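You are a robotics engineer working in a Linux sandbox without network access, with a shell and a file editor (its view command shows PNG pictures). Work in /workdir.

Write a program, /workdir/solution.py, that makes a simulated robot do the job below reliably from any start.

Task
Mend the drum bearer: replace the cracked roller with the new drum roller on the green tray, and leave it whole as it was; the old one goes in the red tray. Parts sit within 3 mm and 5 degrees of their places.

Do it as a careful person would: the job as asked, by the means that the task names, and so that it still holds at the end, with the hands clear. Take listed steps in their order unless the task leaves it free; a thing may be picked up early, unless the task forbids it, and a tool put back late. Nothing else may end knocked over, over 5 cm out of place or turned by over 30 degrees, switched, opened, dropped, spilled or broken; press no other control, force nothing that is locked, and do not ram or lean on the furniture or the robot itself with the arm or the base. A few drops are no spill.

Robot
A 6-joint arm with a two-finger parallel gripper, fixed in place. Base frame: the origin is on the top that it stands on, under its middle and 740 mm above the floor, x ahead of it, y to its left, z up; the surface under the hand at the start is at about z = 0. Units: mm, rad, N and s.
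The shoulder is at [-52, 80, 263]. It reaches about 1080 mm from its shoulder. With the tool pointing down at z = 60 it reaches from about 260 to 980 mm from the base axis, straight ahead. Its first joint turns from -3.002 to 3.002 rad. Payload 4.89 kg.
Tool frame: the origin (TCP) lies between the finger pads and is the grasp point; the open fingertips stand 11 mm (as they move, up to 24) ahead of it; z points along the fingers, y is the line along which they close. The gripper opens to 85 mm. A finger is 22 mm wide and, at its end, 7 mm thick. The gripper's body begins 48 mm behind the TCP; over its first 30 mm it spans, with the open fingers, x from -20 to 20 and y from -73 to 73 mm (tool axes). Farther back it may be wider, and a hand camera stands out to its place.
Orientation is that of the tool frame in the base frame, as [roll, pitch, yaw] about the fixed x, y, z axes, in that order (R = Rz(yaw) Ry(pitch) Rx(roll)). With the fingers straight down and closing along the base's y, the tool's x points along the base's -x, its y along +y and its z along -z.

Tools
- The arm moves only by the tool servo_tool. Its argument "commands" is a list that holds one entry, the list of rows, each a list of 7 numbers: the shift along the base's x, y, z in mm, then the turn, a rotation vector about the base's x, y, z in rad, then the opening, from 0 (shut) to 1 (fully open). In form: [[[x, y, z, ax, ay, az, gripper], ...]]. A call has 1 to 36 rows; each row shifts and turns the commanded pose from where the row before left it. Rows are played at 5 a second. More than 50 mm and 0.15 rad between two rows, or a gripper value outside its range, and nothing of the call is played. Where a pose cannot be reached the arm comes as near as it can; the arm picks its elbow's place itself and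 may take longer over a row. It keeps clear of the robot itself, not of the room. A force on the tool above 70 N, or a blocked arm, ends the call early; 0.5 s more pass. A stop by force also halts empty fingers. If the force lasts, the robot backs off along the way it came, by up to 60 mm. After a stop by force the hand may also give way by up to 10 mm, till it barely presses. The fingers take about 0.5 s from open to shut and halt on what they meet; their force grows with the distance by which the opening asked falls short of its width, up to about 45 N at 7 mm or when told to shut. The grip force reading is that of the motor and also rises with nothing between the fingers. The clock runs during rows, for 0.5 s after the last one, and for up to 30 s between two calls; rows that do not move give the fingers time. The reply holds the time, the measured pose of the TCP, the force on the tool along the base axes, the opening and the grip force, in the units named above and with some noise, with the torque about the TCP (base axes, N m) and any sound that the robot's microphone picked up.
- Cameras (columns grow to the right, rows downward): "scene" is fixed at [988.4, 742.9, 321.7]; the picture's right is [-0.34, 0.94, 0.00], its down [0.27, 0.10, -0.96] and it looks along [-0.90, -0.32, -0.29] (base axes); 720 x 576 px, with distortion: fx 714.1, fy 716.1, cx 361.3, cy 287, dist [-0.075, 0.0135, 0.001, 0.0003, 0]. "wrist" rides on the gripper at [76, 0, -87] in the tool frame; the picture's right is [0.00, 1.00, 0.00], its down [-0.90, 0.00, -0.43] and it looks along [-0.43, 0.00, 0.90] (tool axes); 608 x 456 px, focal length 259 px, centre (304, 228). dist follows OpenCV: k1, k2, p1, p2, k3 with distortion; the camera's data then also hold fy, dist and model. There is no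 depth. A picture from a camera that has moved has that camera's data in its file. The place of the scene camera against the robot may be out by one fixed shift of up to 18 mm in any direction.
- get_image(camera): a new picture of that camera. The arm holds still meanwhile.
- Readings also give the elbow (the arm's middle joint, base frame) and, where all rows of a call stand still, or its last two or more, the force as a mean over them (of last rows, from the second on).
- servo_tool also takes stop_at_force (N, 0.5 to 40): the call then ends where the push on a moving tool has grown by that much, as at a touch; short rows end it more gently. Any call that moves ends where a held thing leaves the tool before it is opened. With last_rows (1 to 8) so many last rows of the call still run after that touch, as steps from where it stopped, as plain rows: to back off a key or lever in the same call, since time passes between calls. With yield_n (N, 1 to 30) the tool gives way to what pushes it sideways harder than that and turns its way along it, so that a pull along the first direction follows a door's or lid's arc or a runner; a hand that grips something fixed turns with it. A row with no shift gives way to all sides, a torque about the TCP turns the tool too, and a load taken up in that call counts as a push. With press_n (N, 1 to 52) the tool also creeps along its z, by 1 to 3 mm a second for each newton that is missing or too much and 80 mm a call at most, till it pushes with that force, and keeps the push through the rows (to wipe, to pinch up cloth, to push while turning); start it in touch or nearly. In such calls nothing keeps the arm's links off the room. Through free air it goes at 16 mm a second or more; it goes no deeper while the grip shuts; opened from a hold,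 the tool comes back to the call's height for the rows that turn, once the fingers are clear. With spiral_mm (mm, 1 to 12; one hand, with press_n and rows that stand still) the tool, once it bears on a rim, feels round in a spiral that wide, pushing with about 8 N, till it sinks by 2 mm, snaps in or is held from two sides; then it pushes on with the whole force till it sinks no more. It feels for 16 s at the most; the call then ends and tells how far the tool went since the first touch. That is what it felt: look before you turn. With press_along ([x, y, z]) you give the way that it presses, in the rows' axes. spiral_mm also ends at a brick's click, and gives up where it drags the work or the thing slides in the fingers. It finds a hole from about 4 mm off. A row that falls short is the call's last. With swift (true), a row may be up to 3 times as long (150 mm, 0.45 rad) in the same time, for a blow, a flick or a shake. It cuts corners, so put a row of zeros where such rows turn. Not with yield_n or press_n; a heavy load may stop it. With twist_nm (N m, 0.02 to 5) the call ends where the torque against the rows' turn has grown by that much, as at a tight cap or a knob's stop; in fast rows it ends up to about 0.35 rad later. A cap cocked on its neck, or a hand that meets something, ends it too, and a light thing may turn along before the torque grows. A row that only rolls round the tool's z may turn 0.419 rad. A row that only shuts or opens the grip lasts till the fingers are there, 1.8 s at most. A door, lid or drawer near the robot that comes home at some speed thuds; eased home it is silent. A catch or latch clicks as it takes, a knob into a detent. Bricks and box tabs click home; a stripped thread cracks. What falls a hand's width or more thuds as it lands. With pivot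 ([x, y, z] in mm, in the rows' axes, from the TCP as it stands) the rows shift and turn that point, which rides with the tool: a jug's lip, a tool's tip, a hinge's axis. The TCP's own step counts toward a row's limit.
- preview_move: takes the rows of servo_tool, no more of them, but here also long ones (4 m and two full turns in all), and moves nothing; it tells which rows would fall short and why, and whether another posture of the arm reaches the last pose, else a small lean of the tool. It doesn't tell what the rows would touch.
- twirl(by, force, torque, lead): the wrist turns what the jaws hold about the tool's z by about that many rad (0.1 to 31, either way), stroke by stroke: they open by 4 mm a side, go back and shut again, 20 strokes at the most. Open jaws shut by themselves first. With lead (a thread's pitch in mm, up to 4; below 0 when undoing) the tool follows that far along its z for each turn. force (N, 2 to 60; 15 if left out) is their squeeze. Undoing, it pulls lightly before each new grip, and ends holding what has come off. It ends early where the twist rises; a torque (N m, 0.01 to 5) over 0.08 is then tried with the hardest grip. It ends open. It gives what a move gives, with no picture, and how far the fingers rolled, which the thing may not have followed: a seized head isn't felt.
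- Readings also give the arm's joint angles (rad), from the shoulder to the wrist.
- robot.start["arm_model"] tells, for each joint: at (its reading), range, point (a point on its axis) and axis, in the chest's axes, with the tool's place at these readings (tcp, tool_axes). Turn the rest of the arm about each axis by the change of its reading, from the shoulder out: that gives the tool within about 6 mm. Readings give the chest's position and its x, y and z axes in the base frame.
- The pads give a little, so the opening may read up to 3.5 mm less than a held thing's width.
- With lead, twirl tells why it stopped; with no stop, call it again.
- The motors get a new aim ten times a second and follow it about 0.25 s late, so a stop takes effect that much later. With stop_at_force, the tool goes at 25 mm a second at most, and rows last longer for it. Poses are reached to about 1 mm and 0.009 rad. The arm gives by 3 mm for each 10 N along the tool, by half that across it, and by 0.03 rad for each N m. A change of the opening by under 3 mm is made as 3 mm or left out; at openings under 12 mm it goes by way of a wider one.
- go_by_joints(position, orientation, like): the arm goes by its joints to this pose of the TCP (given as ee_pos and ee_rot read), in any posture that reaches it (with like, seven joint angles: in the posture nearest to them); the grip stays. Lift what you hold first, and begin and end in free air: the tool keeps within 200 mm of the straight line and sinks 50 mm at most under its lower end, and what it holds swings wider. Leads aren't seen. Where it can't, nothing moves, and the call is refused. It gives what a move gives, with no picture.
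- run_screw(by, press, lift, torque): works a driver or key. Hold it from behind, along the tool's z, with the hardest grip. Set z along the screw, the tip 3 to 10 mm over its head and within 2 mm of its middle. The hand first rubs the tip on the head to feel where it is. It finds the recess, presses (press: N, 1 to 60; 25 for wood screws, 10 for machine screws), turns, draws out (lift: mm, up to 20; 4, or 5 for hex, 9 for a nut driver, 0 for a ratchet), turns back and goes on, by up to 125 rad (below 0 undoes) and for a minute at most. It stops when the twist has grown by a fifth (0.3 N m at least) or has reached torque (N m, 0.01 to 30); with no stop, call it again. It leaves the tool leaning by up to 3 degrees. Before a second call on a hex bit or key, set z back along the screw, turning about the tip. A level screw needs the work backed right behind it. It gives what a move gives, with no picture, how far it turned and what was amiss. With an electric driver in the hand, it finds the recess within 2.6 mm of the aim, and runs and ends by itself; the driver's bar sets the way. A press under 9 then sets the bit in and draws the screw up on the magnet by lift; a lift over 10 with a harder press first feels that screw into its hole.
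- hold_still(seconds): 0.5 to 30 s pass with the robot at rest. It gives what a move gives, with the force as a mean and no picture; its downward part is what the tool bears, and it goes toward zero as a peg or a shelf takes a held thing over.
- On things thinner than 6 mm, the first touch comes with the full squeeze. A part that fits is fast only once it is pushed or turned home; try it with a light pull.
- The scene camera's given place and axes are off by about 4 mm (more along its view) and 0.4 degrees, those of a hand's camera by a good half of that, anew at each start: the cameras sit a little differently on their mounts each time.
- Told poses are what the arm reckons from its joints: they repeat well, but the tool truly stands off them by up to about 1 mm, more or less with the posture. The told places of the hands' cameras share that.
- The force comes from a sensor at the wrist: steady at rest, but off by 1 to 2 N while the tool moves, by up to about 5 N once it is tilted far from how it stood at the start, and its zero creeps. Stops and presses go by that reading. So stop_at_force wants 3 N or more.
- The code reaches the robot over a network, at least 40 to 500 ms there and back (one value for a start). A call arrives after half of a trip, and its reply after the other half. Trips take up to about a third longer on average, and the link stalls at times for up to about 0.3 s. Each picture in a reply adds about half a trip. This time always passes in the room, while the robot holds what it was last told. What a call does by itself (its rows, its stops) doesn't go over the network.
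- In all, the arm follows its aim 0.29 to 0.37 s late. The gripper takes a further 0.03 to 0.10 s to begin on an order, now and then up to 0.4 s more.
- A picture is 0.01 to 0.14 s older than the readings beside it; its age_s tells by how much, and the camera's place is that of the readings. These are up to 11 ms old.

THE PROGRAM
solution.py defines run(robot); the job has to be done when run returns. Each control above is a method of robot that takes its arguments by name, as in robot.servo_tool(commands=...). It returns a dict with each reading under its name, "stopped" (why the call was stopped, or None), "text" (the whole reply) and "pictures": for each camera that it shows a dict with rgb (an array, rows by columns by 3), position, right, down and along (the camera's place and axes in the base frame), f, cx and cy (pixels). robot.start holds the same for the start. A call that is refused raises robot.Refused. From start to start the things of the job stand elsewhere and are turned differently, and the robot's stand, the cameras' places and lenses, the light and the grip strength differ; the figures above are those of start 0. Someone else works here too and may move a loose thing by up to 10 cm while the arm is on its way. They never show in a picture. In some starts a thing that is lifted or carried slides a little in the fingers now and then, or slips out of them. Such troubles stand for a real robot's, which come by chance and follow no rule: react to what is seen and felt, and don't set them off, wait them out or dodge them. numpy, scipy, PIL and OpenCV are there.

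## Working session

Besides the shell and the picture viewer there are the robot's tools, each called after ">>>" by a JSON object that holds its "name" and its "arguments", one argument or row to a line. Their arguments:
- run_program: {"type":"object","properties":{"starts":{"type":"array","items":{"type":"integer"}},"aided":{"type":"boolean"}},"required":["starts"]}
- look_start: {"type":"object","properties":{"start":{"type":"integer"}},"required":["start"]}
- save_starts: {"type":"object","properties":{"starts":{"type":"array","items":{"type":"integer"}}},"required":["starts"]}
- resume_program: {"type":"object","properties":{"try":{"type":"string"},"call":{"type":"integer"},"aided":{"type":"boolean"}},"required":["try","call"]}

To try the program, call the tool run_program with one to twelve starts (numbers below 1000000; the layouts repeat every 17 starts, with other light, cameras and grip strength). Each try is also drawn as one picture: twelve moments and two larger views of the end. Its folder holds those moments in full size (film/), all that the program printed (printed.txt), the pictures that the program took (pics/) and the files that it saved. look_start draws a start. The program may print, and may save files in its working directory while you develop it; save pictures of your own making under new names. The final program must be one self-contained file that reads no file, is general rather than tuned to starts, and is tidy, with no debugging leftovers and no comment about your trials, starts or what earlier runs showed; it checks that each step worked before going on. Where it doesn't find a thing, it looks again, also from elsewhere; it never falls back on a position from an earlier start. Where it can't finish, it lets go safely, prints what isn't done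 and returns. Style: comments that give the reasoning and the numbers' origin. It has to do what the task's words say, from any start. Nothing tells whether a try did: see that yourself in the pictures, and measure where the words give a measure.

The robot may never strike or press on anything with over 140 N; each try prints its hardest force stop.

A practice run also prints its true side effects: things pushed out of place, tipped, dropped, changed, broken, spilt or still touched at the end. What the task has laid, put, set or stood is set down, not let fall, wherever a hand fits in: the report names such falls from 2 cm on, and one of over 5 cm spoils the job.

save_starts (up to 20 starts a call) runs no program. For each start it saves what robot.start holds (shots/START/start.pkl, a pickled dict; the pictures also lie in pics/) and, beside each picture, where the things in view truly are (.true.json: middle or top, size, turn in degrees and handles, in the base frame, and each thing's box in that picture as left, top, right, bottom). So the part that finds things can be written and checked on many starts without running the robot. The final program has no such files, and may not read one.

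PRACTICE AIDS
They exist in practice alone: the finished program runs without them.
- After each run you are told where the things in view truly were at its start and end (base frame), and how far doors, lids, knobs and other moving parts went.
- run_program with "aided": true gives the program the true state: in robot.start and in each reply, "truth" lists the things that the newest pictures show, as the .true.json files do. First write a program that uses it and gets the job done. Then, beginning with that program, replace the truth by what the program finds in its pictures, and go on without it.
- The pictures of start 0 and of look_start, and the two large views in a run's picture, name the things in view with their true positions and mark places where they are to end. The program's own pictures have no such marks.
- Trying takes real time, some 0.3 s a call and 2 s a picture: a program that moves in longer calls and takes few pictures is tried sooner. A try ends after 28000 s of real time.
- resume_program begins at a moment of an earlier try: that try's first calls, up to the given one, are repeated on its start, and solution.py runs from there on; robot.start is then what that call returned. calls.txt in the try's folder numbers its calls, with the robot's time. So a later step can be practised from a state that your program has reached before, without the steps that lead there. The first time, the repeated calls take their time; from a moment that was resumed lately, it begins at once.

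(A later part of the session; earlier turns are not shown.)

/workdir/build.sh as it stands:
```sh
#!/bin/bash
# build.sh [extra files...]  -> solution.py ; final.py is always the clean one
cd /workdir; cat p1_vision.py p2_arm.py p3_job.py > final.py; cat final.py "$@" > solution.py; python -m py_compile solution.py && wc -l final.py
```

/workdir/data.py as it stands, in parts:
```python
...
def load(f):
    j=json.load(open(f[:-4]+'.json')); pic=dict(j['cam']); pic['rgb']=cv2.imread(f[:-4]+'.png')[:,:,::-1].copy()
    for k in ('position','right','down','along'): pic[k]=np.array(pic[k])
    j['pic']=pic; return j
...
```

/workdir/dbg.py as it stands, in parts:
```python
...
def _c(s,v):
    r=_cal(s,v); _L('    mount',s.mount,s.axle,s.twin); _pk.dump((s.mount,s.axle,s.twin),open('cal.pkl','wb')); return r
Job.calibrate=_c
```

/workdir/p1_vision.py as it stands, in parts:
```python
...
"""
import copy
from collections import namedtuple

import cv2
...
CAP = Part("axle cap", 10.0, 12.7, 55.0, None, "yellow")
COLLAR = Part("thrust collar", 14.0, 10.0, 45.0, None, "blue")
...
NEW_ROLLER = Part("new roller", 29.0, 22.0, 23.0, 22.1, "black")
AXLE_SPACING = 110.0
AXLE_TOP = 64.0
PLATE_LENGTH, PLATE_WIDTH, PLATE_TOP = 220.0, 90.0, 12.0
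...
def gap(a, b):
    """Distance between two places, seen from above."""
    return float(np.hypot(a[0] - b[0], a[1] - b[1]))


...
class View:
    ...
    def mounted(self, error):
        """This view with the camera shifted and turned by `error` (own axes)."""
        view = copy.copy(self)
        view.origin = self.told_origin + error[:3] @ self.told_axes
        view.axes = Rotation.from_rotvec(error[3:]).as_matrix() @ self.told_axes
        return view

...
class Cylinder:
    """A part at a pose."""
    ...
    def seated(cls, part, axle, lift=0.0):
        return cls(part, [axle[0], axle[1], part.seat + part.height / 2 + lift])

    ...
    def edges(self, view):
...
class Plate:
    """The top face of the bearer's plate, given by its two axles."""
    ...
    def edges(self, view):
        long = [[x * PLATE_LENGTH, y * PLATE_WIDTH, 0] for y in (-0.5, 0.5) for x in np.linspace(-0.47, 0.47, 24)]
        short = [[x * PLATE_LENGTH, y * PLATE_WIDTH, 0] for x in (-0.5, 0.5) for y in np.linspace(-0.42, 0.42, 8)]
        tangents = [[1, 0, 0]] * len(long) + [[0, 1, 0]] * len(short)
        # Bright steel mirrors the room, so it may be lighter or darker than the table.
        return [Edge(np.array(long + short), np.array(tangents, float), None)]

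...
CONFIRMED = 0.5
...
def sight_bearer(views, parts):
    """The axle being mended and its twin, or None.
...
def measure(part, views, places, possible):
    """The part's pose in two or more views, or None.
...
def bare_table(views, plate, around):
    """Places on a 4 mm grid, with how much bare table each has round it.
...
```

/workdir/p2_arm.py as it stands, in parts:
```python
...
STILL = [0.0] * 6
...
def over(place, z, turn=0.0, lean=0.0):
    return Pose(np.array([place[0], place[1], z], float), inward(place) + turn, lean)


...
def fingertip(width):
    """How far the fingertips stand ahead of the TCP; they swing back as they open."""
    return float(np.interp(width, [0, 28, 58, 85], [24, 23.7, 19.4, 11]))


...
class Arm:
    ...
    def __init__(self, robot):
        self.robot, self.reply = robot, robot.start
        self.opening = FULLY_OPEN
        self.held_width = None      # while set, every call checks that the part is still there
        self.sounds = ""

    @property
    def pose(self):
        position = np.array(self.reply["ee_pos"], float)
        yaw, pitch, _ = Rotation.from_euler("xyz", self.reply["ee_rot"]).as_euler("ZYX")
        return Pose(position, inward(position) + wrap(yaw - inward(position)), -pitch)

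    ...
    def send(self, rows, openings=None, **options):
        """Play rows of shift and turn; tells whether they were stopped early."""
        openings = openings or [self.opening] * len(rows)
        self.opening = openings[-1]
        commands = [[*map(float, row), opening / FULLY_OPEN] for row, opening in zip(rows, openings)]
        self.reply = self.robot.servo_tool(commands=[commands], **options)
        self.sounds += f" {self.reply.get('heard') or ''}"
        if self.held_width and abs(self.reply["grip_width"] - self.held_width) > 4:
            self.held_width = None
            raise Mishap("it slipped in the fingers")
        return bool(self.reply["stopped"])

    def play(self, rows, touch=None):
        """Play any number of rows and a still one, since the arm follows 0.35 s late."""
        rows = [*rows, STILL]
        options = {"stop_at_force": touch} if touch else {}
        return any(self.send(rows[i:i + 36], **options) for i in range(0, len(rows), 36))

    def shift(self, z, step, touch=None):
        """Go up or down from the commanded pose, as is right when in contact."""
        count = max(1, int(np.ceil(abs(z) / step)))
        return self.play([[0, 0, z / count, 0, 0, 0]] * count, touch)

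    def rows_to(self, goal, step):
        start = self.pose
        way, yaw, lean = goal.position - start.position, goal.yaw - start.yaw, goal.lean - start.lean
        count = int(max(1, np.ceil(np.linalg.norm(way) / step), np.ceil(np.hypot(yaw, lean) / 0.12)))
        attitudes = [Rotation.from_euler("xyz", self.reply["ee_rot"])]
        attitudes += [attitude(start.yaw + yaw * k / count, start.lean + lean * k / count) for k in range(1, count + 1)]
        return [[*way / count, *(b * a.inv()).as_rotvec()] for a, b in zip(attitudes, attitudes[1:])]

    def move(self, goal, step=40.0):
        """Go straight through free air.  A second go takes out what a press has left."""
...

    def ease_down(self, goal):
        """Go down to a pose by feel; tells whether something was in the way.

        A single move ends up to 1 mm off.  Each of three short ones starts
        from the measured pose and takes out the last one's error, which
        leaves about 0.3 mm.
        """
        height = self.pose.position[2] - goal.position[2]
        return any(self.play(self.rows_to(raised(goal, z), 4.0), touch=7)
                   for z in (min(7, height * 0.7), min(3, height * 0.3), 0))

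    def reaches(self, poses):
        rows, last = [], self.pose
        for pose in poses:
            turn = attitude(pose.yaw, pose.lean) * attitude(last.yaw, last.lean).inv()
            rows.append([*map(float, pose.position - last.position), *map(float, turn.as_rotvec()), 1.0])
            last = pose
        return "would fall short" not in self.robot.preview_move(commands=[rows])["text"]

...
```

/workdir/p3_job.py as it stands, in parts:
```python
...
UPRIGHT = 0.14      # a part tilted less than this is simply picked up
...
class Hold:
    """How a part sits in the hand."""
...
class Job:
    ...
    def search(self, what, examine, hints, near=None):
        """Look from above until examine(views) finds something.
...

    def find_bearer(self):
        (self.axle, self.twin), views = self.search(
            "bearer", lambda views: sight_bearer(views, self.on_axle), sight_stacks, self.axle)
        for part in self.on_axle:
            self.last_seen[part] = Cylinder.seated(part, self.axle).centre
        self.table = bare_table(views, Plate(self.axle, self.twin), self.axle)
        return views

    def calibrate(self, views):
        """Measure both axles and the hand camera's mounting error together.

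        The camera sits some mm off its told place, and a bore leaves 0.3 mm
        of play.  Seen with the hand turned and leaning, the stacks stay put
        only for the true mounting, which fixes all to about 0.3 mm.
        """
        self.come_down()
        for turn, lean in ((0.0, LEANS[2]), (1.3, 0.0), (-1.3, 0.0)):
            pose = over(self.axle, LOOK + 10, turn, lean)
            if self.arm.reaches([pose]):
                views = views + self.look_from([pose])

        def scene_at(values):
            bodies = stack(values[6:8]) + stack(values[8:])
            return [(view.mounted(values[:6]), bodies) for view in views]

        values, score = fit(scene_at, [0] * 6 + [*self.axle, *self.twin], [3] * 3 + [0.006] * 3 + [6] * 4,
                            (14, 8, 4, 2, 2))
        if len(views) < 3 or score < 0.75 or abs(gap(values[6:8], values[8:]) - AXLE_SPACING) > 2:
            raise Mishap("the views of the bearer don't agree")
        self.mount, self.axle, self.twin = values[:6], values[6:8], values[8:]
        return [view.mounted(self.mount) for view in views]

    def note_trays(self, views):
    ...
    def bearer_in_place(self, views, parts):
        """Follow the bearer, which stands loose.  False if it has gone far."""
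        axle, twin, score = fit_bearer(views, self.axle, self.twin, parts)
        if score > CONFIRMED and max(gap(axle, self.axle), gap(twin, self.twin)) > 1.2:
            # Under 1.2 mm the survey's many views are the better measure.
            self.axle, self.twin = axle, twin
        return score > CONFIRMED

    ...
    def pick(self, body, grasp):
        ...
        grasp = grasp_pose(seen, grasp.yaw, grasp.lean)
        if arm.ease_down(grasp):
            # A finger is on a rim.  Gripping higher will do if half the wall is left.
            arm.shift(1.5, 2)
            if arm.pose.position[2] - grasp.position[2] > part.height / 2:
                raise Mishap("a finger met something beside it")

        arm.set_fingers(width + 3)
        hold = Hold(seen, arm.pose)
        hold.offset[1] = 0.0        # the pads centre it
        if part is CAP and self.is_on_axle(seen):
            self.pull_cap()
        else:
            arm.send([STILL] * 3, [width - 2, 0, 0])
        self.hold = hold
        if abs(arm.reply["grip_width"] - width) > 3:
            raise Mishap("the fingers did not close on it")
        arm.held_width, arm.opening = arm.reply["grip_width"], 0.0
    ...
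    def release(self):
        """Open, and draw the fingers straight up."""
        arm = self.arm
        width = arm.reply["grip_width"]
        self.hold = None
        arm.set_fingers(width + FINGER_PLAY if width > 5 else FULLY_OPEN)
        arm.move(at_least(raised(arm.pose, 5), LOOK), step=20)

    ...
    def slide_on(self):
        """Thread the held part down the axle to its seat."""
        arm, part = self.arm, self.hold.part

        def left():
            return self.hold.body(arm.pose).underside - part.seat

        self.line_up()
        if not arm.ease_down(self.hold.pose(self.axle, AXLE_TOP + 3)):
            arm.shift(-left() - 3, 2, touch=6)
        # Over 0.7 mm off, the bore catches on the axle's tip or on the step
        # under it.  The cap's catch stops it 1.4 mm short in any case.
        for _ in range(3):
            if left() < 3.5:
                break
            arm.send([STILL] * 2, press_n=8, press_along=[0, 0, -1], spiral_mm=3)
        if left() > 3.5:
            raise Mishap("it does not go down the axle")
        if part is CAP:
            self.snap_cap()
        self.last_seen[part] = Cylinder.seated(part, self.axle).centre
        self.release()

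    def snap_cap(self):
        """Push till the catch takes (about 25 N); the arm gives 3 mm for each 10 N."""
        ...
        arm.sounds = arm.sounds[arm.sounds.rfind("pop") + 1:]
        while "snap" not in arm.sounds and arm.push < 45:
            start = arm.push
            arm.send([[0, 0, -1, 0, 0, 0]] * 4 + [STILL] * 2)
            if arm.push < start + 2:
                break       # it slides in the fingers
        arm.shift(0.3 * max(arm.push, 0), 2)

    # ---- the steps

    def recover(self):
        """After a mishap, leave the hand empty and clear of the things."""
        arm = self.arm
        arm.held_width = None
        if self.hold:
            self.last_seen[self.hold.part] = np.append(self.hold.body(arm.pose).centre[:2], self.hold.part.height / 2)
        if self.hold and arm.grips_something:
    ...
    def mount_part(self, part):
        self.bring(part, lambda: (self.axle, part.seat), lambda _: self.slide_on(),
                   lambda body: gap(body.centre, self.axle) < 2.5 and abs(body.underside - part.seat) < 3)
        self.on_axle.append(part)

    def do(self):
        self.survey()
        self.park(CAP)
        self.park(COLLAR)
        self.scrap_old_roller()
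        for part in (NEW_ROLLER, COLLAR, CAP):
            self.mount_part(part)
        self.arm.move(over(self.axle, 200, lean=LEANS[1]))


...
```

```bash
cd /workdir && cat runs/013_start14/log.txt | cut -c1-230 | sed -n 25,120p; cat runs/013_start2/printed.txt; ls runs/004_start14 runs/006_start14 | head -30; cat runs/006_start14/printed.txt | cut -c1-200 | tail -30
```

```text
34 grip 48.5 [211.3, -315.0, 25.8] e [0.2, -0.2, 0.1] F [0.09, 0.24, 0.17] w 40.0 0.0 []
35 go 50.2 [211.3, -314.9, 110.3] e [0.2, -0.1, 0.3] F [0.1, 0.5, -0.3] w 40.0 0.1 []
37 go 52.0 [211.3, -314.9, 110.1] e [0.2, -0.1, 0.1] F [0.11, 0.22, -0.23] w 52.8 0.0 []
38 go 53.7 [311.5, -324.5, 109.7] e [0.5, -0.5, -0.3] F [0.1, 0.0, 0.2] w 52.8 0.0 []
40 go 55.4 [310.8, -323.9, 90.6] e [-0.2, 0.1, -0.1] F [0.1, -0.2, 0.7] w 52.8 0.2 []
42 down 57.0 [311.0, -324.4, 82.7] e [0.0, -0.4, 0.0] F [0.5, -0.1, 0.4] w 52.8 0.1 []
43 down 58.3 [311.1, -324.6, 77.8] e [0.1, -1.0, 0.1] F [0.1, 0.2, -0.1] w 52.8 0.0 []
44 down 59.5 [311.0, -323.2, 73.6] e [0.1, -0.2, -0.1] F [0.4, 0.4, 0.1] w 52.8 0.0 []
45 down 60.8 [311.1, -324.5, 70.5] e [0.2, -0.7, -0.2] F [0.0, -0.3, 0.4] w 52.8 0.1 []
47 grip 62.7 [311.1, -324.4, 70.5] e [0.2, -0.6, -0.2] F [0.04, -0.03, 0.17] w 30.8 0.1 []
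48 grip 64.5 [311.1, -324.4, 70.6] e [0.2, -0.6, -0.1] F [0.13, 0.02, 0.27] w 27.6 37.1 []
   held thrust collar first [ 0.4  0.2 20.6] 0
50 go 66.6 [311.0, -324.3, 101.7] e [0.1, -0.5, 0.0] F [-0.2, 0.2, -0.4] w 27.6 37.2 []
   held thrust collar up [ 0.2  0.2 20.7] 0
52 go 68.6 [225.6, -256.9, 101.1] e [0.3, 0.1, -0.6] F [0.3, -0.4, -0.3] w 27.6 36.8 []
   held thrust collar over [-0.3  0.2 20.1] 0
54 go 70.5 [225.6, -257.1, 42.0] e [0.3, -0.1, 0.0] F [0.0, -0.3, 0.2] w 27.6 37.2 []
   held thrust collar down [ 0.4 -0.5 21. ] 0
56 set 73.7 [225.6, -257.3, 25.3] e [0.3, -0.3, 0.0] F [0.2, 0.3, 0.2] w 27.6 37.3 ['stopped in row 10:']
57 grip 75.1 [225.6, -257.3, 25.2] e [0.3, -0.3, -0.1] F [0.13, 0.29, 0.34] w 48.4 0.0 []
58 go 76.8 [225.7, -257.1, 110.2] e [0.4, -0.1, 0.2] F [-0.3, 0.2, 0.3] w 48.4 0.1 []
60 go 79.0 [225.7, -257.1, 110.1] e [0.4, -0.1, 0.1] F [-0.08, 0.05, 0.13] w 83.6 0.1 []
61 go 80.7 [311.4, -324.2, 109.9] e [0.4, -0.2, -0.1] F [0.0, 0.0, -0.2] w 83.6 0.1 []
63 go 82.4 [311.4, -324.3, 76.3] e [0.4, -0.3, -0.1] F [-0.1, 0.2, 0.0] w 83.6 0.0 []
65 down 84.0 [311.3, -324.4, 58.7] e [0.3, -0.4, 0.3] F [-0.3, 0.2, 0.3] w 83.2 0.1 []
66 down 85.3 [311.1, -324.1, 53.3] e [0.4, -0.5, -0.1] F [0.1, 0.0, 0.1] w 83.6 0.1 []
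67 down 86.5 [311.2, -324.0, 49.3] e [0.6, -0.5, -0.1] F [-0.2, -0.5, 0.3] w 83.2 0.1 []
68 down 87.8 [310.3, -323.6, 46.2] e [-0.1, -0.1, -0.2] F [0.2, -0.3, 0.2] w 83.6 0.0 []
70 grip 89.7 [310.3, -323.6, 46.2] e [-0.1, -0.1, -0.2] F [-0.02, 0.0, 0.43] w 61.2 0.2 []
71 grip 91.8 [310.3, -323.5, 46.3] e [-0.1, 0.0, -0.1] F [-0.11, 0.08, 0.82] w 57.5 37.5 []
   held cracked roller first [-0.8  0.3 12.3] 0
73 go 94.0 [310.8, -323.7, 99.7] e [0.4, -0.2, 0.3] F [0.3, 0.4, -0.8] w 57.5 37.0 []
   held cracked roller up [-0.4 -0.  12.7] 0
75 go 96.9 [258.1, -576.6, 99.7] e [0.1, -0.6, 0.3] F [0.2, 0.3, -1.1] w 57.5 37.2 []
   held cracked roller over [-0.7  0.7 12.7] 0
77 go 98.8 [258.1, -576.5, 42.1] e [0.1, -0.5, 0.1] F [-0.2, 0.0, -0.4] w 57.5 36.5 []
   held cracked roller down [-0.8  0.7 12.1] 0
79 set 102.0 [258.2, -576.5, 27.3] e [0.2, -0.5, 0.0] F [-0.4, -0.1, 0.9] w 57.5 36.9 ['stopped in row 10:']
80 grip 103.4 [258.2, -576.5, 27.2] e [0.2, -0.5, -0.1] F [-0.28, -0.37, 0.35] w 78.8 0.0 []
81 go 105.1 [258.3, -576.2, 110.6] e [0.3, -0.2, 0.6] F [0.2, 0.1, -0.2] w 78.8 0.0 []
83 go 109.1 [324.6, -271.1, 199.1] e [0.6, -0.1, -0.9] F [-0.6, -0.4, -0.4] w 78.8 0.1 []
86 go 113.0 [324.7, -271.3, 199.4] e [0.7, -0.3, -0.6] F [0.3, -0.3, -0.3] w 78.8 0.1 []
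87 go 114.3 [324.8, -271.4, 199.4] e [0.8, -0.4, -0.6] F [0.09, -0.46, -0.07] w 83.6 0.0 []
88 go 117.0 [268.4, -10.1, 110.4] e [0.4, -0.1, 0.4] F [-0.1, -0.9, 0.0] w 83.6 0.0 []
90 go 118.8 [274.4, -10.4, 60.5] e [0.3, -0.1, 0.3] F [0.0, -0.7, 0.5] w 83.6 0.0 []
92 down 120.5 [274.6, -10.6, 42.2] e [0.5, -0.3, -0.0] F [-0.2, -0.6, 0.6] w 83.6 0.0 []
93 down 121.7 [273.8, -9.9, 37.2] e [0.2, 0.1, -0.0] F [-0.2, -0.7, 0.3] w 83.6 0.0 []
94 down 123.0 [274.3, -10.3, 33.6] e [0.5, 0.1, 0.4] F [-0.5, -0.5, 0.2] w 83.6 0.0 []
95 down 124.3 [274.3, -10.4, 30.2] e [0.7, -0.0, -0.0] F [-0.3, -0.5, 0.6] w 83.6 0.0 []
97 grip 126.1 [274.3, -10.4, 30.2] e [0.7, -0.0, -0.0] F [-0.22, -0.59, 0.56] w 61.6 0.0 []
98 grip 128.3 [274.5, -10.4, 30.3] e [0.9, -0.0, 0.1] F [-0.12, -0.34, 1.21] w 58.0 37.5 []
   held drum roller first [-0.6  0.  16.6] 0
100 go 130.8 [274.0, -10.1, 102.6] e [0.4, 0.3, 0.4] F [-0.4, -0.4, -1.0] w 58.0 37.4 []
   held drum roller up [-0.2 -0.3 17.1] 0
102 go 133.5 [309.0, -302.2, 102.0] e [0.0, 0.0, 0.0] F [0.0, -0.7, 0.4] w 0.0 31.3 ['stopped in row 8: the held thing left the tool; the commanded pose is now the measured one']
103 go 135.0 [309.0, -302.3, 149.7] e [0.0, -0.1, -0.3] F [0.2, -0.4, -0.2] w 85.3 0.1 []
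pull pop [0.4, 0.4, -0.6] 0.4 45.1
30 SLID axle cap over [ 1.  -0.1  1.1] tilt 0 w 19.6
51 SLID thrust collar up [ 0.8 -0.3  1. ] tilt 3 w 28.0
53 SLID thrust collar over [0.5 0.4 0.3] tilt 3 w 27.6
55 SLID thrust collar down [0.6 0.1 0.7] tilt 3 w 27.6
fit drum roller 30.2 -1.2
fit thrust collar -0.5
fit axle cap 7.6 2.5 snap 28.35 0.6
runs/004_start14:
calls.txt
film
film.png
log.txt
pics
printed.txt
solution.py
t_003.json
t_003.png
t_005.json
t_005.png
t_007.json
t_007.png
t_009.json
t_009.png
t_011.json
t_011.png
t_013.json
t_013.png
t_019.json
t_019.png
t_024.json
t_024.png
t_027.json
t_027.png
t_031.json
t_031.png
t_033.json
t_033.png
pull [-0.5, -6.3, -0.3] 84.1 38.7
73 MOVED drum roller [268. -10.  15.] [304.  32.  15.]
fitnew sank 44.4 [0.42, -1.16, 0.81]
102 go [225.6, -256.0, 108.0] 0.0 ['stopped in row 6: the held thing left the tool; the commanded pose is now the measured one']
STOP go
```

```bash
cd /workdir && cat data.py; cat t7.py | head -60; ls shots/0 shots/0/pics; python -c "
import json;d=json.load(open('shots/0/pics/000_scene.true.json'));print(json.dumps(d)[:1500])"
```

```text
import json,glob,cv2,numpy as np
def load(f):
    j=json.load(open(f[:-4]+'.json')); pic=dict(j['cam']); pic['rgb']=cv2.imread(f[:-4]+'.png')[:,:,::-1].copy()
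    for k in ('position','right','down','along'): pic[k]=np.array(pic[k])
    j['pic']=pic; return j
def files(run): return sorted(glob.glob(f'runs/{run}/t_*.png'))
import data, numpy as np, cv2, time
from final import *
from t1 import T
for s in (2,3,4,5,6,7,8,9,10,11,12,14):
    j=data.load(f'runs/013_start{s}/t_003.png'); v=View(j['pic']); c=T(j,'cracked roller')[0]
    for twin in sight_stacks(v):
        if looks_cracked(v,stack(twin)[0]): continue
        for parts in ([OLD_ROLLER,COLLAR,CAP],[]):
            F=[fit_bearer([v], twin + heading(a), twin, parts, reaches=(10, 5, 2)) for a in np.arange(0,6.28,.25)]
            print(s,len(parts),'good %.2f n=%d bad %.2f'%(max(f[2] for f in F if gap(f[0],c)<10),sum(gap(f[0],c)<8 for f in F),max(f[2] for f in F if gap(f[0],c)>10)),end=' | ')
    print()
shots/0:
pics
start.pkl

shots/0/pics:
000_scene.json
000_scene.png
000_scene.true.json
000_wrist.json
000_wrist.png
000_wrist.true.json
{"time_s": 0.0, "things": [{"name": "drum bearer", "centre": [97.0, 428.0, 32.0], "size": [220.0, 90.0, 64.0], "yaw": 41.0, "tilt": 0, "foot_top_z": [0.0, 64.0], "box": [311, 284, 429, 342]}, {"name": "drum roller", "centre": [56.0, 392.0, 34.0], "size": [58.0, 58.0, 22.0], "yaw": 41.0, "tilt": 0, "foot_top_z": [23.0, 45.0], "box": [331, 268, 371, 293]}, {"name": "thrust collar", "centre": [56.0, 392.0, 50.0], "size": [28.0, 28.0, 10.0], "yaw": 41.0, "tilt": 0, "foot_top_z": [45.0, 55.0], "box": [341, 264, 360, 275]}, {"name": "drum roller", "centre": [-86.0, 268.0, 15.0], "size": [58.0, 58.0, 22.0], "yaw": 53.0, "tilt": 0, "foot_top_z": [4.0, 26.0], "box": [295, 251, 329, 273]}, {"name": "thrust collar", "centre": [139.0, 464.0, 50.0], "size": [28.0, 28.0, 10.0], "yaw": 41.0, "tilt": 0, "foot_top_z": [45.0, 55.0], "box": [371, 284, 391,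 297]}, {"name": "axle cap", "centre": [56.0, 392.0, 62.0], "size": [20.0, 20.0, 14.0], "yaw": 41.0, "tilt": 0, "foot_top_z": [55.0, 69.0], "box": [345, 255, 358, 268]}, {"name": "axle cap", "centre": [139.0, 464.0, 62.0], "size": [20.0, 20.0, 14.0], "yaw": 41.0, "tilt": 0, "foot_top_z": [55.0, 69.0], "box": [373, 274, 389, 289]}, {"name": "cracked roller", "centre": [139.0, 464.0, 34.0], "size": [58.0, 58.0, 22.0], "yaw": 41.0, "tilt": 0, "foot_top_z": [23.0, 45.0], "box": [359, 288, 403, 317]}, {"name": "bearer scrap", "top": [291.0, 692.0, 4.0], "size": [254.0, 214.0], "yaw": 30.0}, {"name": "red tray", "centre": [291.0, 692.0, 10.0], "size
```

```bash
cd /workdir && cat > t8.py <<'E'
import json,numpy as np,pickle,cv2
np.set_printoptions(precision=0,suppress=True)
W=[]
for s in range(17):
    th=[]
    for c in ('scene','wrist'): th+=json.load(open(f'shots/{s}/pics/000_{c}.true.json'))['things']
    g=lambda n:next(t for t in th if t['name']==n)
    b=g('drum bearer'); L=g('bearer leaflet'); c=np.array(b['centre'][:2]); a=np.radians(b['yaw']); n=np.array([-np.sin(a),np.cos(a)]); t=np.array([np.cos(a),np.sin(a)])
    d=np.array(L['centre'][:2])-c
    if d@n<0: n=-n
    st=pickle.load(open(f'shots/{s}/start.pkl','rb'))
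    f=lambda p:np.array([(np.array(p[:2])-c)@t,(np.array(p[:2])-c)@n])
    print(s,'bearer',c,'leaflet',f(L['centre']),L['size'],'dyaw',round(L['yaw']-b['yaw']),'base',f([60,0]),'red',f(g('red tray')['centre']),'crk',f(g('cracked roller')['centre']), 'start',f(st['ee_pos']),[t['name'] for t in th if t['name'] not in('drum bearer','drum roller','thrust collar','axle cap','cracked roller','bearer scrap','red tray','bearer leaflet','green tray')])
E
python t8.py
```

```text
0 bearer [ 97. 428.] leaflet [-96. 289.] [420.0, 193.0, 265.0] dyaw 0 base [-309. -299.] red [320.  72.] crk [55. -0.] start [114. -61.] []
1 bearer [ 314. -360.] leaflet [129. 210.] [420.0, 193.0, 265.0] dyaw -4 base [-381. -222.] red [282. -89.] crk [55.  0.] start [ 49. -61.] []
2 bearer [ 483. -348.] leaflet [287. 262.] [420.0, 193.0, 265.0] dyaw -45 base [-44. 546.] red [ 293. -120.] crk [54. -0.] start [32. 61.] []Traceback (most recent call last):
  File "/workdir/t8.py", line 8, in <module>
    b=g('drum bearer'); L=g('bearer leaflet'); c=np.array(b['centre'][:2]); a=np.radians(b['yaw']); n=np.array([-np.sin(a),np.cos(a)]); t=np.array([np.cos(a),np.sin(a)])
                          ~^^^^^^^^^^^^^^^^^^
  File "/workdir/t8.py", line 7, in <lambda>
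    g=lambda n:next(t for t in th if t['name']==n)
               ~~~~^^^^^^^^^^^^^^^^^^^^^^^^^^^^^^^
StopIteration
```

```bash
cd /workdir && cat > t8.py <<'E'
import json,numpy as np,pickle,cv2,glob
ims=[]
for s in range(17):
    th=[]
    for c in ('scene','wrist'): th+=json.load(open(f'shots/{s}/pics/000_{c}.true.json'))['things']
    for f in glob.glob(f'runs/0*_start{s}/t_00*.json'):
        th+=json.load(open(f)).get('truth') or []
    st=pickle.load(open(f'shots/{s}/start.pkl','rb'))
    im=np.full((300,300,3),255,np.uint8); P=lambda p:(int(150-p[1]/6.4),int(220-p[0]/6.4))
    seen=set()
    for t in th:
        if 'centre' not in t: continue
        col={'red tray':(0,0,255),'green tray':(0,160,0),'drum bearer':(120,120,120),'bearer leaflet':(255,0,255),'cracked roller':(0,120,200),'drum roller':(0,0,0)}.get(t['name'])
        if not col: continue
        a=np.radians(t['yaw']);u=np.array([np.cos(a),np.sin(a)])*t['size'][0]/2;v=np.array([-np.sin(a),np.cos(a)])*t['size'][1]/2;c=np.array(t['centre'][:2])
        cv2.polylines(im,[np.array([P(c+u+v),P(c+u-v),P(c-u-v),P(c-u+v)])],True,col,1)
    cv2.circle(im,P([60,0]),4,(255,0,0),-1);cv2.circle(im,P([60,0]),int(300/6.4),(255,200,200),1);cv2.drawMarker(im,P(st['ee_pos']),(255,0,0),0,6)
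    cv2.putText(im,str(s),(5,15),0,.5,(0,0,0)); im[:,0]=0; im[0]=0; ims.append(im[60:])
ims.append(ims[0]*0+255)
cv2.imwrite('v/m.png',np.vstack([np.hstack(ims[i:i+6]) for i in (0,6,12)]))
E
python t8.py
```

```text
(no output)
```

View /workdir/v/m.png

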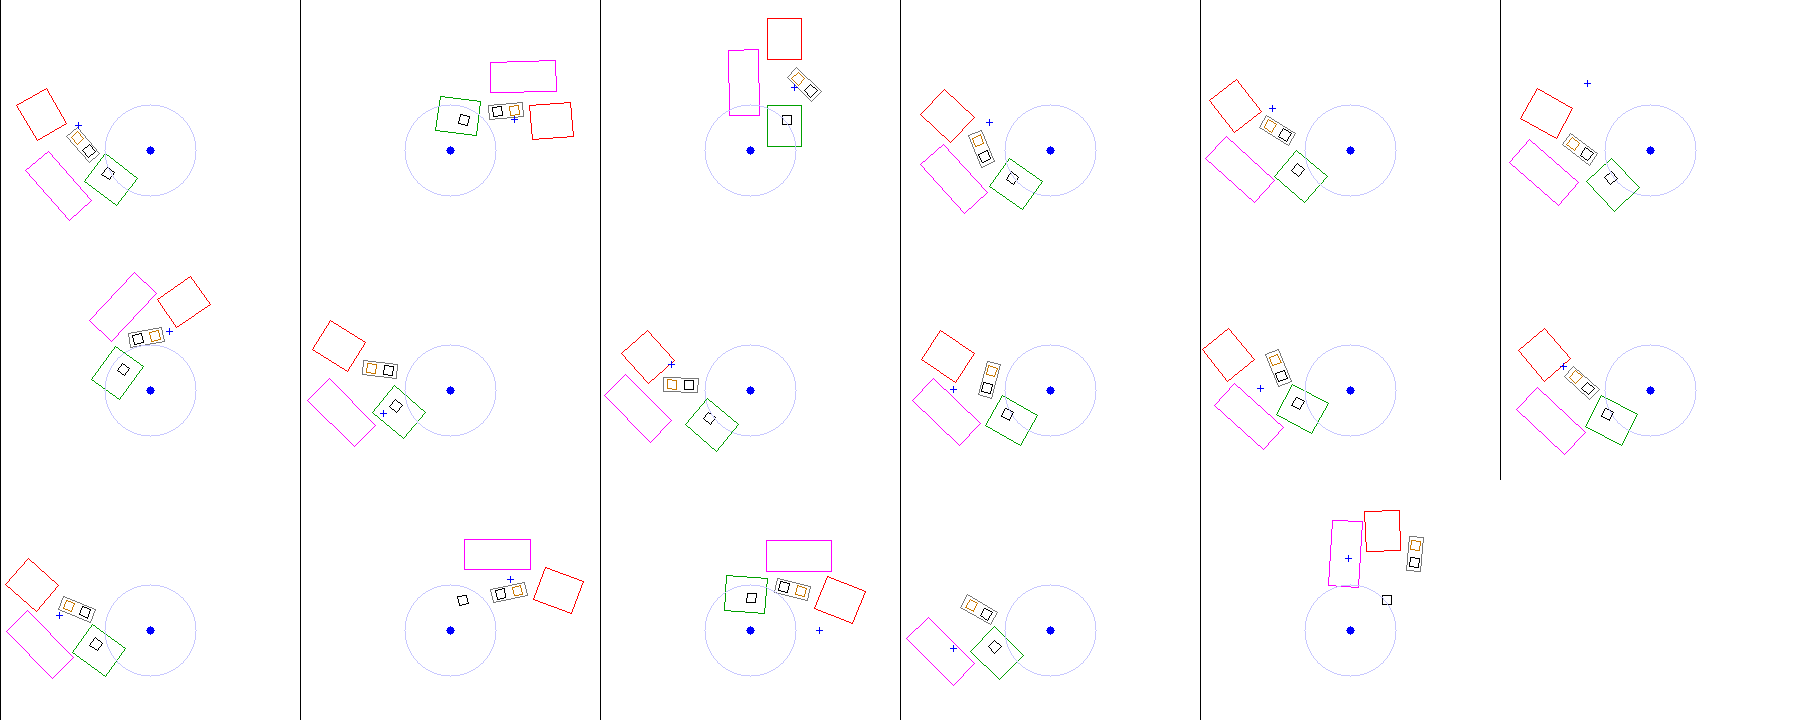

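```bash
cd /workdir && python - <<'E'
import re
def sub(f,a,b):
    s=open(f).read(); assert s.count(a)==1,(f,a,s.count(a)); open(f,'w').write(s.replace(a,b))
s=open('p2_arm.py').read()
old=s[s.index('    def ease_down'):s.index('    def reaches')]
sub('p2_arm.py',old,'''    def ease_down(self, goal):
        """Go down to a pose by feel; tells whether something was in the way."""
        if self.play(self.rows_to(goal, 4.0), touch=7):
            return True
        # The arm's aim moves in steps of about 1 mm along each axis, so only
        # an error of over half a step can be taken out.
        for _ in range(3):
            error = goal.position - self.pose.position
            error[abs(error) < 0.6] = 0
            if not error.any():
                break
            self.play([[*error, 0, 0, 0]])
        return False

''')
sub('p3_job.py','''        if score > CONFIRMED and max(gap(axle, self.axle), gap(twin, self.twin)) > 1.2:
            # Under 1.2 mm the survey's many views are the better measure.
''','''        # One or two views give the twin stack to 0.3 mm, but a bare axle only to
        # 1.2 mm, by the plate's edges.  Within twice that the survey is the better measure.
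        if score > CONFIRMED and (gap(twin, self.twin) > 0.8 or gap(axle, self.axle) > 2.4):
''')
sub('p3_job.py','''        self.mount, self.axle, self.twin = values[:6], values[6:8], values[8:]
        return [view.mounted(self.mount) for view in views]
''','''        self.mount = values[:6]
        views = [view.mounted(self.mount) for view in views]
        self.note_bearer(values[6:8], values[8:])
        self.table = bare_table(views[:2], Plate(self.axle, self.twin), self.axle)
        return views
''')
sub('p3_job.py','''    def find_bearer(self):
        (self.axle, self.twin), views = self.search(
            "bearer", lambda views: sight_bearer(views, self.on_axle), sight_stacks, self.axle)
        for part in self.on_axle:
            self.last_seen[part] = Cylinder.seated(part, self.axle).centre
        self.table = bare_table(views, Plate(self.axle, self.twin), self.axle)
        return views
''','''    def note_bearer(self, axle, twin):
        self.axle, self.twin = axle, twin
        for part in self.on_axle:
            self.last_seen[part] = Cylinder.seated(part, axle).centre

    def find_bearer(self):
        axles, views = self.search("bearer", lambda views: sight_bearer(views, self.on_axle), sight_stacks, self.axle)
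        self.note_bearer(*axles)
        self.table = bare_table(views, Plate(self.axle, self.twin), self.axle)
        return views
''')
sub('p3_job.py','''            self.axle, self.twin = axle, twin
        return score''','''            self.note_bearer(axle, twin)
        return score''')
s=open('p3_job.py').read()
old=s[s.index('        if part is CAP:\n            self.snap_cap()'):s.index('    # ---- the steps')]
sub('p3_job.py',old,'''        self.last_seen[part] = Cylinder.seated(part, self.axle).centre
        self.release()

    def press_cap(self):
        """Push the cap over its catch with the shut fingertips, till it snaps.

        That takes about 25 N, more than the pads may hold by friction.  The
        arm gives 3 mm for each 10 N, so each call adds about 10 N.
        """
        arm = self.arm
        arm.opening = 0.0
        arm.move(over(self.axle, CAP_TOP + 8 + fingertip(0), lean=arm.pose.lean))
        if arm.shift(-12, 2, touch=4):
            for _ in range(5):
                if arm.last_click == "snap" or arm.push > 45:
                    break
                arm.send([[0, 0, -1, 0, 0, 0]] * 3 + [STILL] * 2)
        arm.shift(25, 5)

''')
sub('p3_job.py','''        self.on_axle.append(part)

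''','''        self.on_axle.append(part)

    def mount_cap(self):
        self.mount_part(CAP)
        for _ in range(3):
            if self.arm.last_click == "snap":
                return
            self.press_cap()

''')
sub('p3_job.py','''        for part in (NEW_ROLLER, COLLAR, CAP):
            self.mount_part(part)
''','''        self.mount_part(NEW_ROLLER)
        self.mount_part(COLLAR)
        self.mount_cap()
''')
sub('p1_vision.py','AXLE_TOP = 64.0','AXLE_TOP, CAP_TOP = 64.0, 69.0')
sub('p2_arm.py','''        self.sounds = ""
''','''        self.last_click = None      # "pop" as the cap comes off, "snap" as it takes
''')
sub('p2_arm.py','''        self.sounds += f" {self.reply.get('heard') or ''}"
''','''        self.last_click = [self.last_click, *re.findall("pop|snap", str(self.reply.get("heard")))][-1]
''')
sub('p1_vision.py','import copy\n','import copy\nimport re\n')
sub('p3_job.py','''        hold = Hold(seen, arm.pose)
''','''        # Under UPRIGHT the measured tilt is only the fit's error: the part lies flat.
        hold = Hold(seen if seen.tilt > UPRIGHT else Cylinder(part, seen.centre), arm.pose)
''')
sub('dbg.py',"_pk.dump((s.mount,s.axle,s.twin),","_pk.dump((s.mount,s.axle,s.twin,s.table),")
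E
./build.sh dbg.py
```

```text
1193 final.py
```

>>> {"name": "run_program", "arguments": {
  "starts": [0,1,6,13,14,16]
}}

```text
start 0: the program ran to its end; ended at 230 s after 178 calls; force stops 0; side effects: none; picture: runs/016_start0/film.png
truly, at the start (base frame, mm): drum bearer middle [97.0, 428.0, 32.0], turned 41.0 degrees; drum roller middle [56.0, 392.0, 34.0], turned 41.0 degrees; thrust collar middle [56.0, 392.0, 50.0], turned 41.0 degrees; drum roller middle [-86.0, 268.0, 15.0], turned 53.0 degrees; thrust collar middle [139.0, 464.0, 50.0], turned 41.0 degrees; axle cap middle [56.0, 392.0, 62.0], turned 41.0 degrees; axle cap middle [139.0, 464.0, 62.0], turned 41.0 degrees; cracked roller middle [139.0, 464.0, 34.0], turned 41.0 degrees; bearer scrap top [291.0, 692.0, 4.0], turned 30.0 degrees; red tray middle [291.0, 692.0, 10.0], turned 30.0 degrees; bearer leaflet middle [-165.0, 583.0, 133.0], turned 41.0 degrees
truly, at the end (base frame, mm): drum bearer middle [97.0, 428.0, 32.0], turned 41.0 degrees; drum roller middle [56.0, 391.0, 34.0], turned 41.0 degrees; thrust collar middle [56.0, 391.0, 50.0], turned 41.0 degrees; drum roller middle [139.0, 464.0, 34.0], turned 14.0 degrees; thrust collar middle [139.0, 463.0, 50.0], turned 41.0 degrees; axle cap middle [56.0, 391.0, 62.0], turned 41.0 degrees; axle cap middle [139.0, 464.0, 62.0], turned 41.0 degrees; cracked roller middle [255.0, 658.0, 15.0], turned 34.0 degrees; bearer scrap top [291.0, 692.0, 4.0], turned 30.0 degrees; red tray middle [291.0, 692.0, 10.0], turned 30.0 degrees; bearer leaflet middle [-165.0, 583.0, 133.0], turned 41.0 degrees; green tray middle [-126.0, 249.0, 7.0], turned 53.0 degrees
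Done: take off the axle cap.
Done: take off the thrust collar.
Done: lay the cracked roller in the red tray.
Done: fit the new roller.
Done: fit the thrust collar.
Done: snap on the axle cap.
calls 178 time 230.4

start 1: the program ran to its end; ended at 231 s after 184 calls; force stops 0; side effects: none; picture: runs/016_start1/film.png
truly, at the start (base frame, mm): drum bearer middle [314.0, -360.0, 32.0], turned -85.0 degrees; drum roller middle [310.0, -305.0, 34.0], turned -85.0 degrees; thrust collar middle [310.0, -305.0, 50.0], turned -85.0 degrees; drum roller middle [256.0, -90.0, 15.0], turned -98.0 degrees; thrust collar middle [319.0, -415.0, 50.0], turned -85.0 degrees; axle cap middle [310.0, -305.0, 62.0], turned -85.0 degrees; axle cap middle [319.0, -415.0, 62.0], turned -85.0 degrees; cracked roller middle [319.0, -415.0, 34.0], turned -85.0 degrees; bearer scrap top [250.0, -649.0, 4.0], turned -85.0 degrees; bearer leaflet middle [534.0, -470.0, 133.0], turned -89.0 degrees; red tray middle [250.0, -649.0, 10.0], turned -85.0 degrees
truly, at the end (base frame, mm): drum bearer middle [314.0, -360.0, 32.0], turned -85.0 degrees; drum roller middle [310.0, -305.0, 34.0], turned -85.0 degrees; thrust collar middle [310.0, -305.0, 50.0], turned -85.0 degrees; drum roller middle [319.0, -415.0, 34.0], turned -131.0 degrees; thrust collar middle [319.0, -415.0, 50.0], turned -85.0 degrees; axle cap middle [310.0, -305.0, 62.0], turned -85.0 degrees; axle cap middle [319.0, -415.0, 62.0], turned -86.0 degrees; cracked roller middle [228.0, -623.0, 15.0], turned -102.0 degrees; bearer scrap top [250.0, -649.0, 4.0], turned -85.0 degrees; bearer leaflet middle [534.0, -470.0, 133.0], turned -89.0 degrees; red tray middle [250.0, -649.0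, 10.0], turned -85.0 degrees; green tray middle [281.0, -53.0, 7.0], turned -98.0 degrees
Done: take off the axle cap.
Done: take off the thrust collar.
Done: lay the cracked roller in the red tray.
Done: fit the new roller.
Done: fit the thrust collar.
Done: snap on the axle cap.
calls 184 time 231.1

start 6: the program ran to its end; ended at 282 s after 185 calls; force stops 0; side effects: none; picture: runs/016_start6/film.png
truly, at the start (base frame, mm): drum bearer middle [400.0, 24.0, 32.0], turned -79.0 degrees; drum roller middle [389.0, 78.0, 34.0], turned -79.0 degrees; thrust collar middle [389.0, 78.0, 50.0], turned -79.0 degrees; drum roller middle [195.0, 169.0, 15.0], turned -36.0 degrees; thrust collar middle [410.0, -30.0, 50.0], turned -79.0 degrees; axle cap middle [389.0, 78.0, 62.0], turned -79.0 degrees; axle cap middle [410.0, -30.0, 62.0], turned -79.0 degrees; cracked roller middle [410.0, -30.0, 34.0], turned -79.0 degrees; bearer scrap top [626.0, -216.0, 4.0], turned -55.0 degrees; red tray middle [626.0, -216.0, 10.0], turned -55.0 degrees; bearer leaflet middle [596.0, 172.0, 133.0], turned -43.0 degrees
truly, at the end (base frame, mm): drum bearer middle [400.0, 24.0, 32.0], turned -79.0 degrees; drum roller middle [389.0, 78.0, 34.0], turned -79.0 degrees; thrust collar middle [389.0, 78.0, 50.0], turned -79.0 degrees; drum roller middle [411.0, -30.0, 34.0], turned -92.0 degrees; thrust collar middle [410.0, -31.0, 50.0], turned -79.0 degrees; axle cap middle [389.0, 78.0, 62.0], turned -79.0 degrees; axle cap middle [410.0, -30.0, 62.0], turned -78.0 degrees; cracked roller middle [595.0, -212.0, 15.0], turned -96.0 degrees; bearer scrap top [626.0, -216.0, 4.0], turned -55.0 degrees; bearer leaflet middle [596.0, 172.0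, 133.0], turned -43.0 degrees; red tray middle [626.0, -216.0, 10.0], turned -55.0 degrees; green tray middle [174.0, 209.0, 7.0], turned -36.0 degrees
Done: take off the axle cap.
Done: take off the thrust collar.
Done: lay the cracked roller in the red tray.
Done: fit the new roller.
Done: fit the thrust collar.
Done: snap on the axle cap.
calls 185 time 281.6

start 13: the program ran to its end; ended at 537 s after 314 calls; force stops 1, the hardest at 70 N; side effects: none; picture: runs/016_start13/film.png
truly, at the start (base frame, mm): drum bearer middle [304.0, -378.0, 32.0], turned -78.0 degrees; drum roller middle [293.0, -324.0, 34.0], turned -78.0 degrees; thrust collar middle [293.0, -324.0, 50.0], turned -78.0 degrees; drum roller middle [253.0, -85.0, 15.0], turned -78.0 degrees; thrust collar middle [316.0, -432.0, 50.0], turned -78.0 degrees; axle cap middle [293.0, -324.0, 62.0], turned -78.0 degrees; axle cap middle [316.0, -432.0, 62.0], turned -78.0 degrees; cracked roller middle [316.0, -432.0, 34.0], turned -78.0 degrees; bearer scrap top [316.0, -693.0, 4.0], turned -111.0 degrees; bearer leaflet middle [547.0, -304.0, 133.0], turned -90.0 degrees; red tray middle [316.0, -693.0, 10.0], turned -111.0 degrees
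truly, at the end (base frame, mm): drum bearer middle [304.0, -378.0, 32.0], turned -78.0 degrees; drum roller middle [293.0, -324.0, 34.0], turned -78.0 degrees; thrust collar middle [293.0, -324.0, 50.0], turned -78.0 degrees; drum roller middle [316.0, -432.0, 34.0], turned -118.0 degrees; thrust collar middle [316.0, -432.0, 50.0], turned -81.0 degrees; axle cap middle [293.0, -324.0, 62.0], turned -78.0 degrees; axle cap middle [316.0, -432.0, 62.0], turned -161.0 degrees; cracked roller middle [336.0, -646.0, 15.0], turned -80.0 degrees; bearer scrap top [316.0, -693.0, 4.0], turned -111.0 degrees; bearer leaflet middle [547.0, -304.0, 133.0], turned -90.0 degrees; red tray middle [316.0, -693.0, 10.0], turned -111.0 degrees; green tray middle [263.0, -41.0, 7.0], turned -78.0 degrees
The axle cap: it slipped in the fingers; trying again.
Done: take off the axle cap.
Done: take off the thrust collar.
Done: lay the cracked roller in the red tray.
Done: fit the new roller.
The thrust collar: it slipped in the fingers; trying again.
Done: fit the thrust collar.
The axle cap: it does not go down the axle; trying again.
The axle cap: it does not go down the axle; trying again.
Done: snap on the axle cap.
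calls 314 time 537.0

start 14: the program ran to its end; ended at 267 s after 186 calls; force stops 0; side effects: none; picture: runs/016_start14/film.png
truly, at the start (base frame, mm): drum bearer middle [324.0, -271.0, 32.0], turned -103.0 degrees; drum roller middle [337.0, -217.0, 34.0], turned -103.0 degrees; thrust collar middle [337.0, -217.0, 50.0], turned -103.0 degrees; drum roller middle [268.0, -10.0, 15.0], turned -94.0 degrees; thrust collar middle [311.0, -324.0, 50.0], turned -103.0 degrees; axle cap middle [337.0, -217.0, 62.0], turned -103.0 degrees; axle cap middle [311.0, -324.0, 62.0], turned -103.0 degrees; cracked roller middle [311.0, -324.0, 34.0], turned -103.0 degrees; bearer scrap top [258.0, -576.0, 4.0], turned -112.0 degrees; red tray middle [258.0, -576.0, 10.0], turned -112.0 degrees
truly, at the end (base frame, mm): drum bearer middle [324.0, -271.0, 32.0], turned -103.0 degrees; drum roller middle [336.0, -217.0, 34.0], turned -103.0 degrees; thrust collar middle [336.0, -217.0, 50.0], turned -103.0 degrees; drum roller middle [311.0, -324.0, 34.0], turned -144.0 degrees; thrust collar middle [311.0, -325.0, 50.0], turned -103.0 degrees; axle cap middle [336.0, -217.0, 62.0], turned -103.0 degrees; axle cap middle [311.0, -324.0, 62.0], turned -104.0 degrees; cracked roller middle [242.0, -558.0, 15.0], turned -124.0 degrees; bearer scrap top [258.0, -576.0, 4.0], turned -112.0 degrees; bearer leaflet middle [538.0, -313.0, 133.0], turned -90.0 degrees; red tray middle [258.0, -576.0, 10.0], turned -112.0 degrees; green tray middle [291.0, 29.0, 7.0], turned -94.0 degrees
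Done: take off the axle cap.
Done: take off the thrust collar.
Done: lay the cracked roller in the red tray.
Done: fit the new roller.
Done: fit the thrust collar.
Done: snap on the axle cap.
calls 186 time 267.3

start 16: the program ran to its end; ended at 283 s after 184 calls; force stops 0; side effects: none; picture: runs/016_start16/film.png
truly, at the start (base frame, mm): drum bearer middle [551.0, -415.0, 32.0], turned -4.0 degrees; drum roller middle [496.0, -412.0, 34.0], turned -4.0 degrees; thrust collar middle [496.0, -412.0, 50.0], turned -4.0 degrees; drum roller middle [257.0, -235.0, 15.0], turned 2.0 degrees; thrust collar middle [606.0, -419.0, 50.0], turned -4.0 degrees; axle cap middle [496.0, -412.0, 62.0], turned -4.0 degrees; axle cap middle [606.0, -419.0, 62.0], turned -4.0 degrees; cracked roller middle [606.0, -419.0, 34.0], turned -4.0 degrees; bearer scrap top [697.0, -210.0, 4.0], turned 2.0 degrees; bearer leaflet middle [551.0, 29.0, 133.0], turned -3.0 degrees; red tray middle [697.0, -210.0, 10.0], turned 2.0 degrees
truly, at the end (base frame, mm): drum bearer middle [551.0, -415.0, 32.0], turned -4.0 degrees; drum roller middle [496.0, -411.0, 34.0], turned -4.0 degrees; thrust collar middle [496.0, -411.0, 50.0], turned -4.0 degrees; drum roller middle [257.0, -235.0, 15.0], turned 2.0 degrees; thrust collar middle [715.0, -455.0, 5.0], turned -1.0 degrees; axle cap middle [496.0, -411.0, 62.0], turned -4.0 degrees; axle cap middle [603.0, -519.0, 7.0], turned -10.0 degrees; cracked roller middle [652.0, -212.0, 15.0], turned 14.0 degrees; bearer scrap top [697.0, -210.0, 4.0], turned 2.0 degrees
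Done: take off the axle cap.
Done: take off the thrust collar.
Done: lay the cracked roller in the red tray.
The new roller is not where it was; searching.
The new roller is not where it was; searching.
The new roller is not where it was; searching.
Stopped: the new roller could not be measured.  Not done: fit the new roller; fit the thrust collar; snap on the axle cap.
calls 184 time 282.7
```

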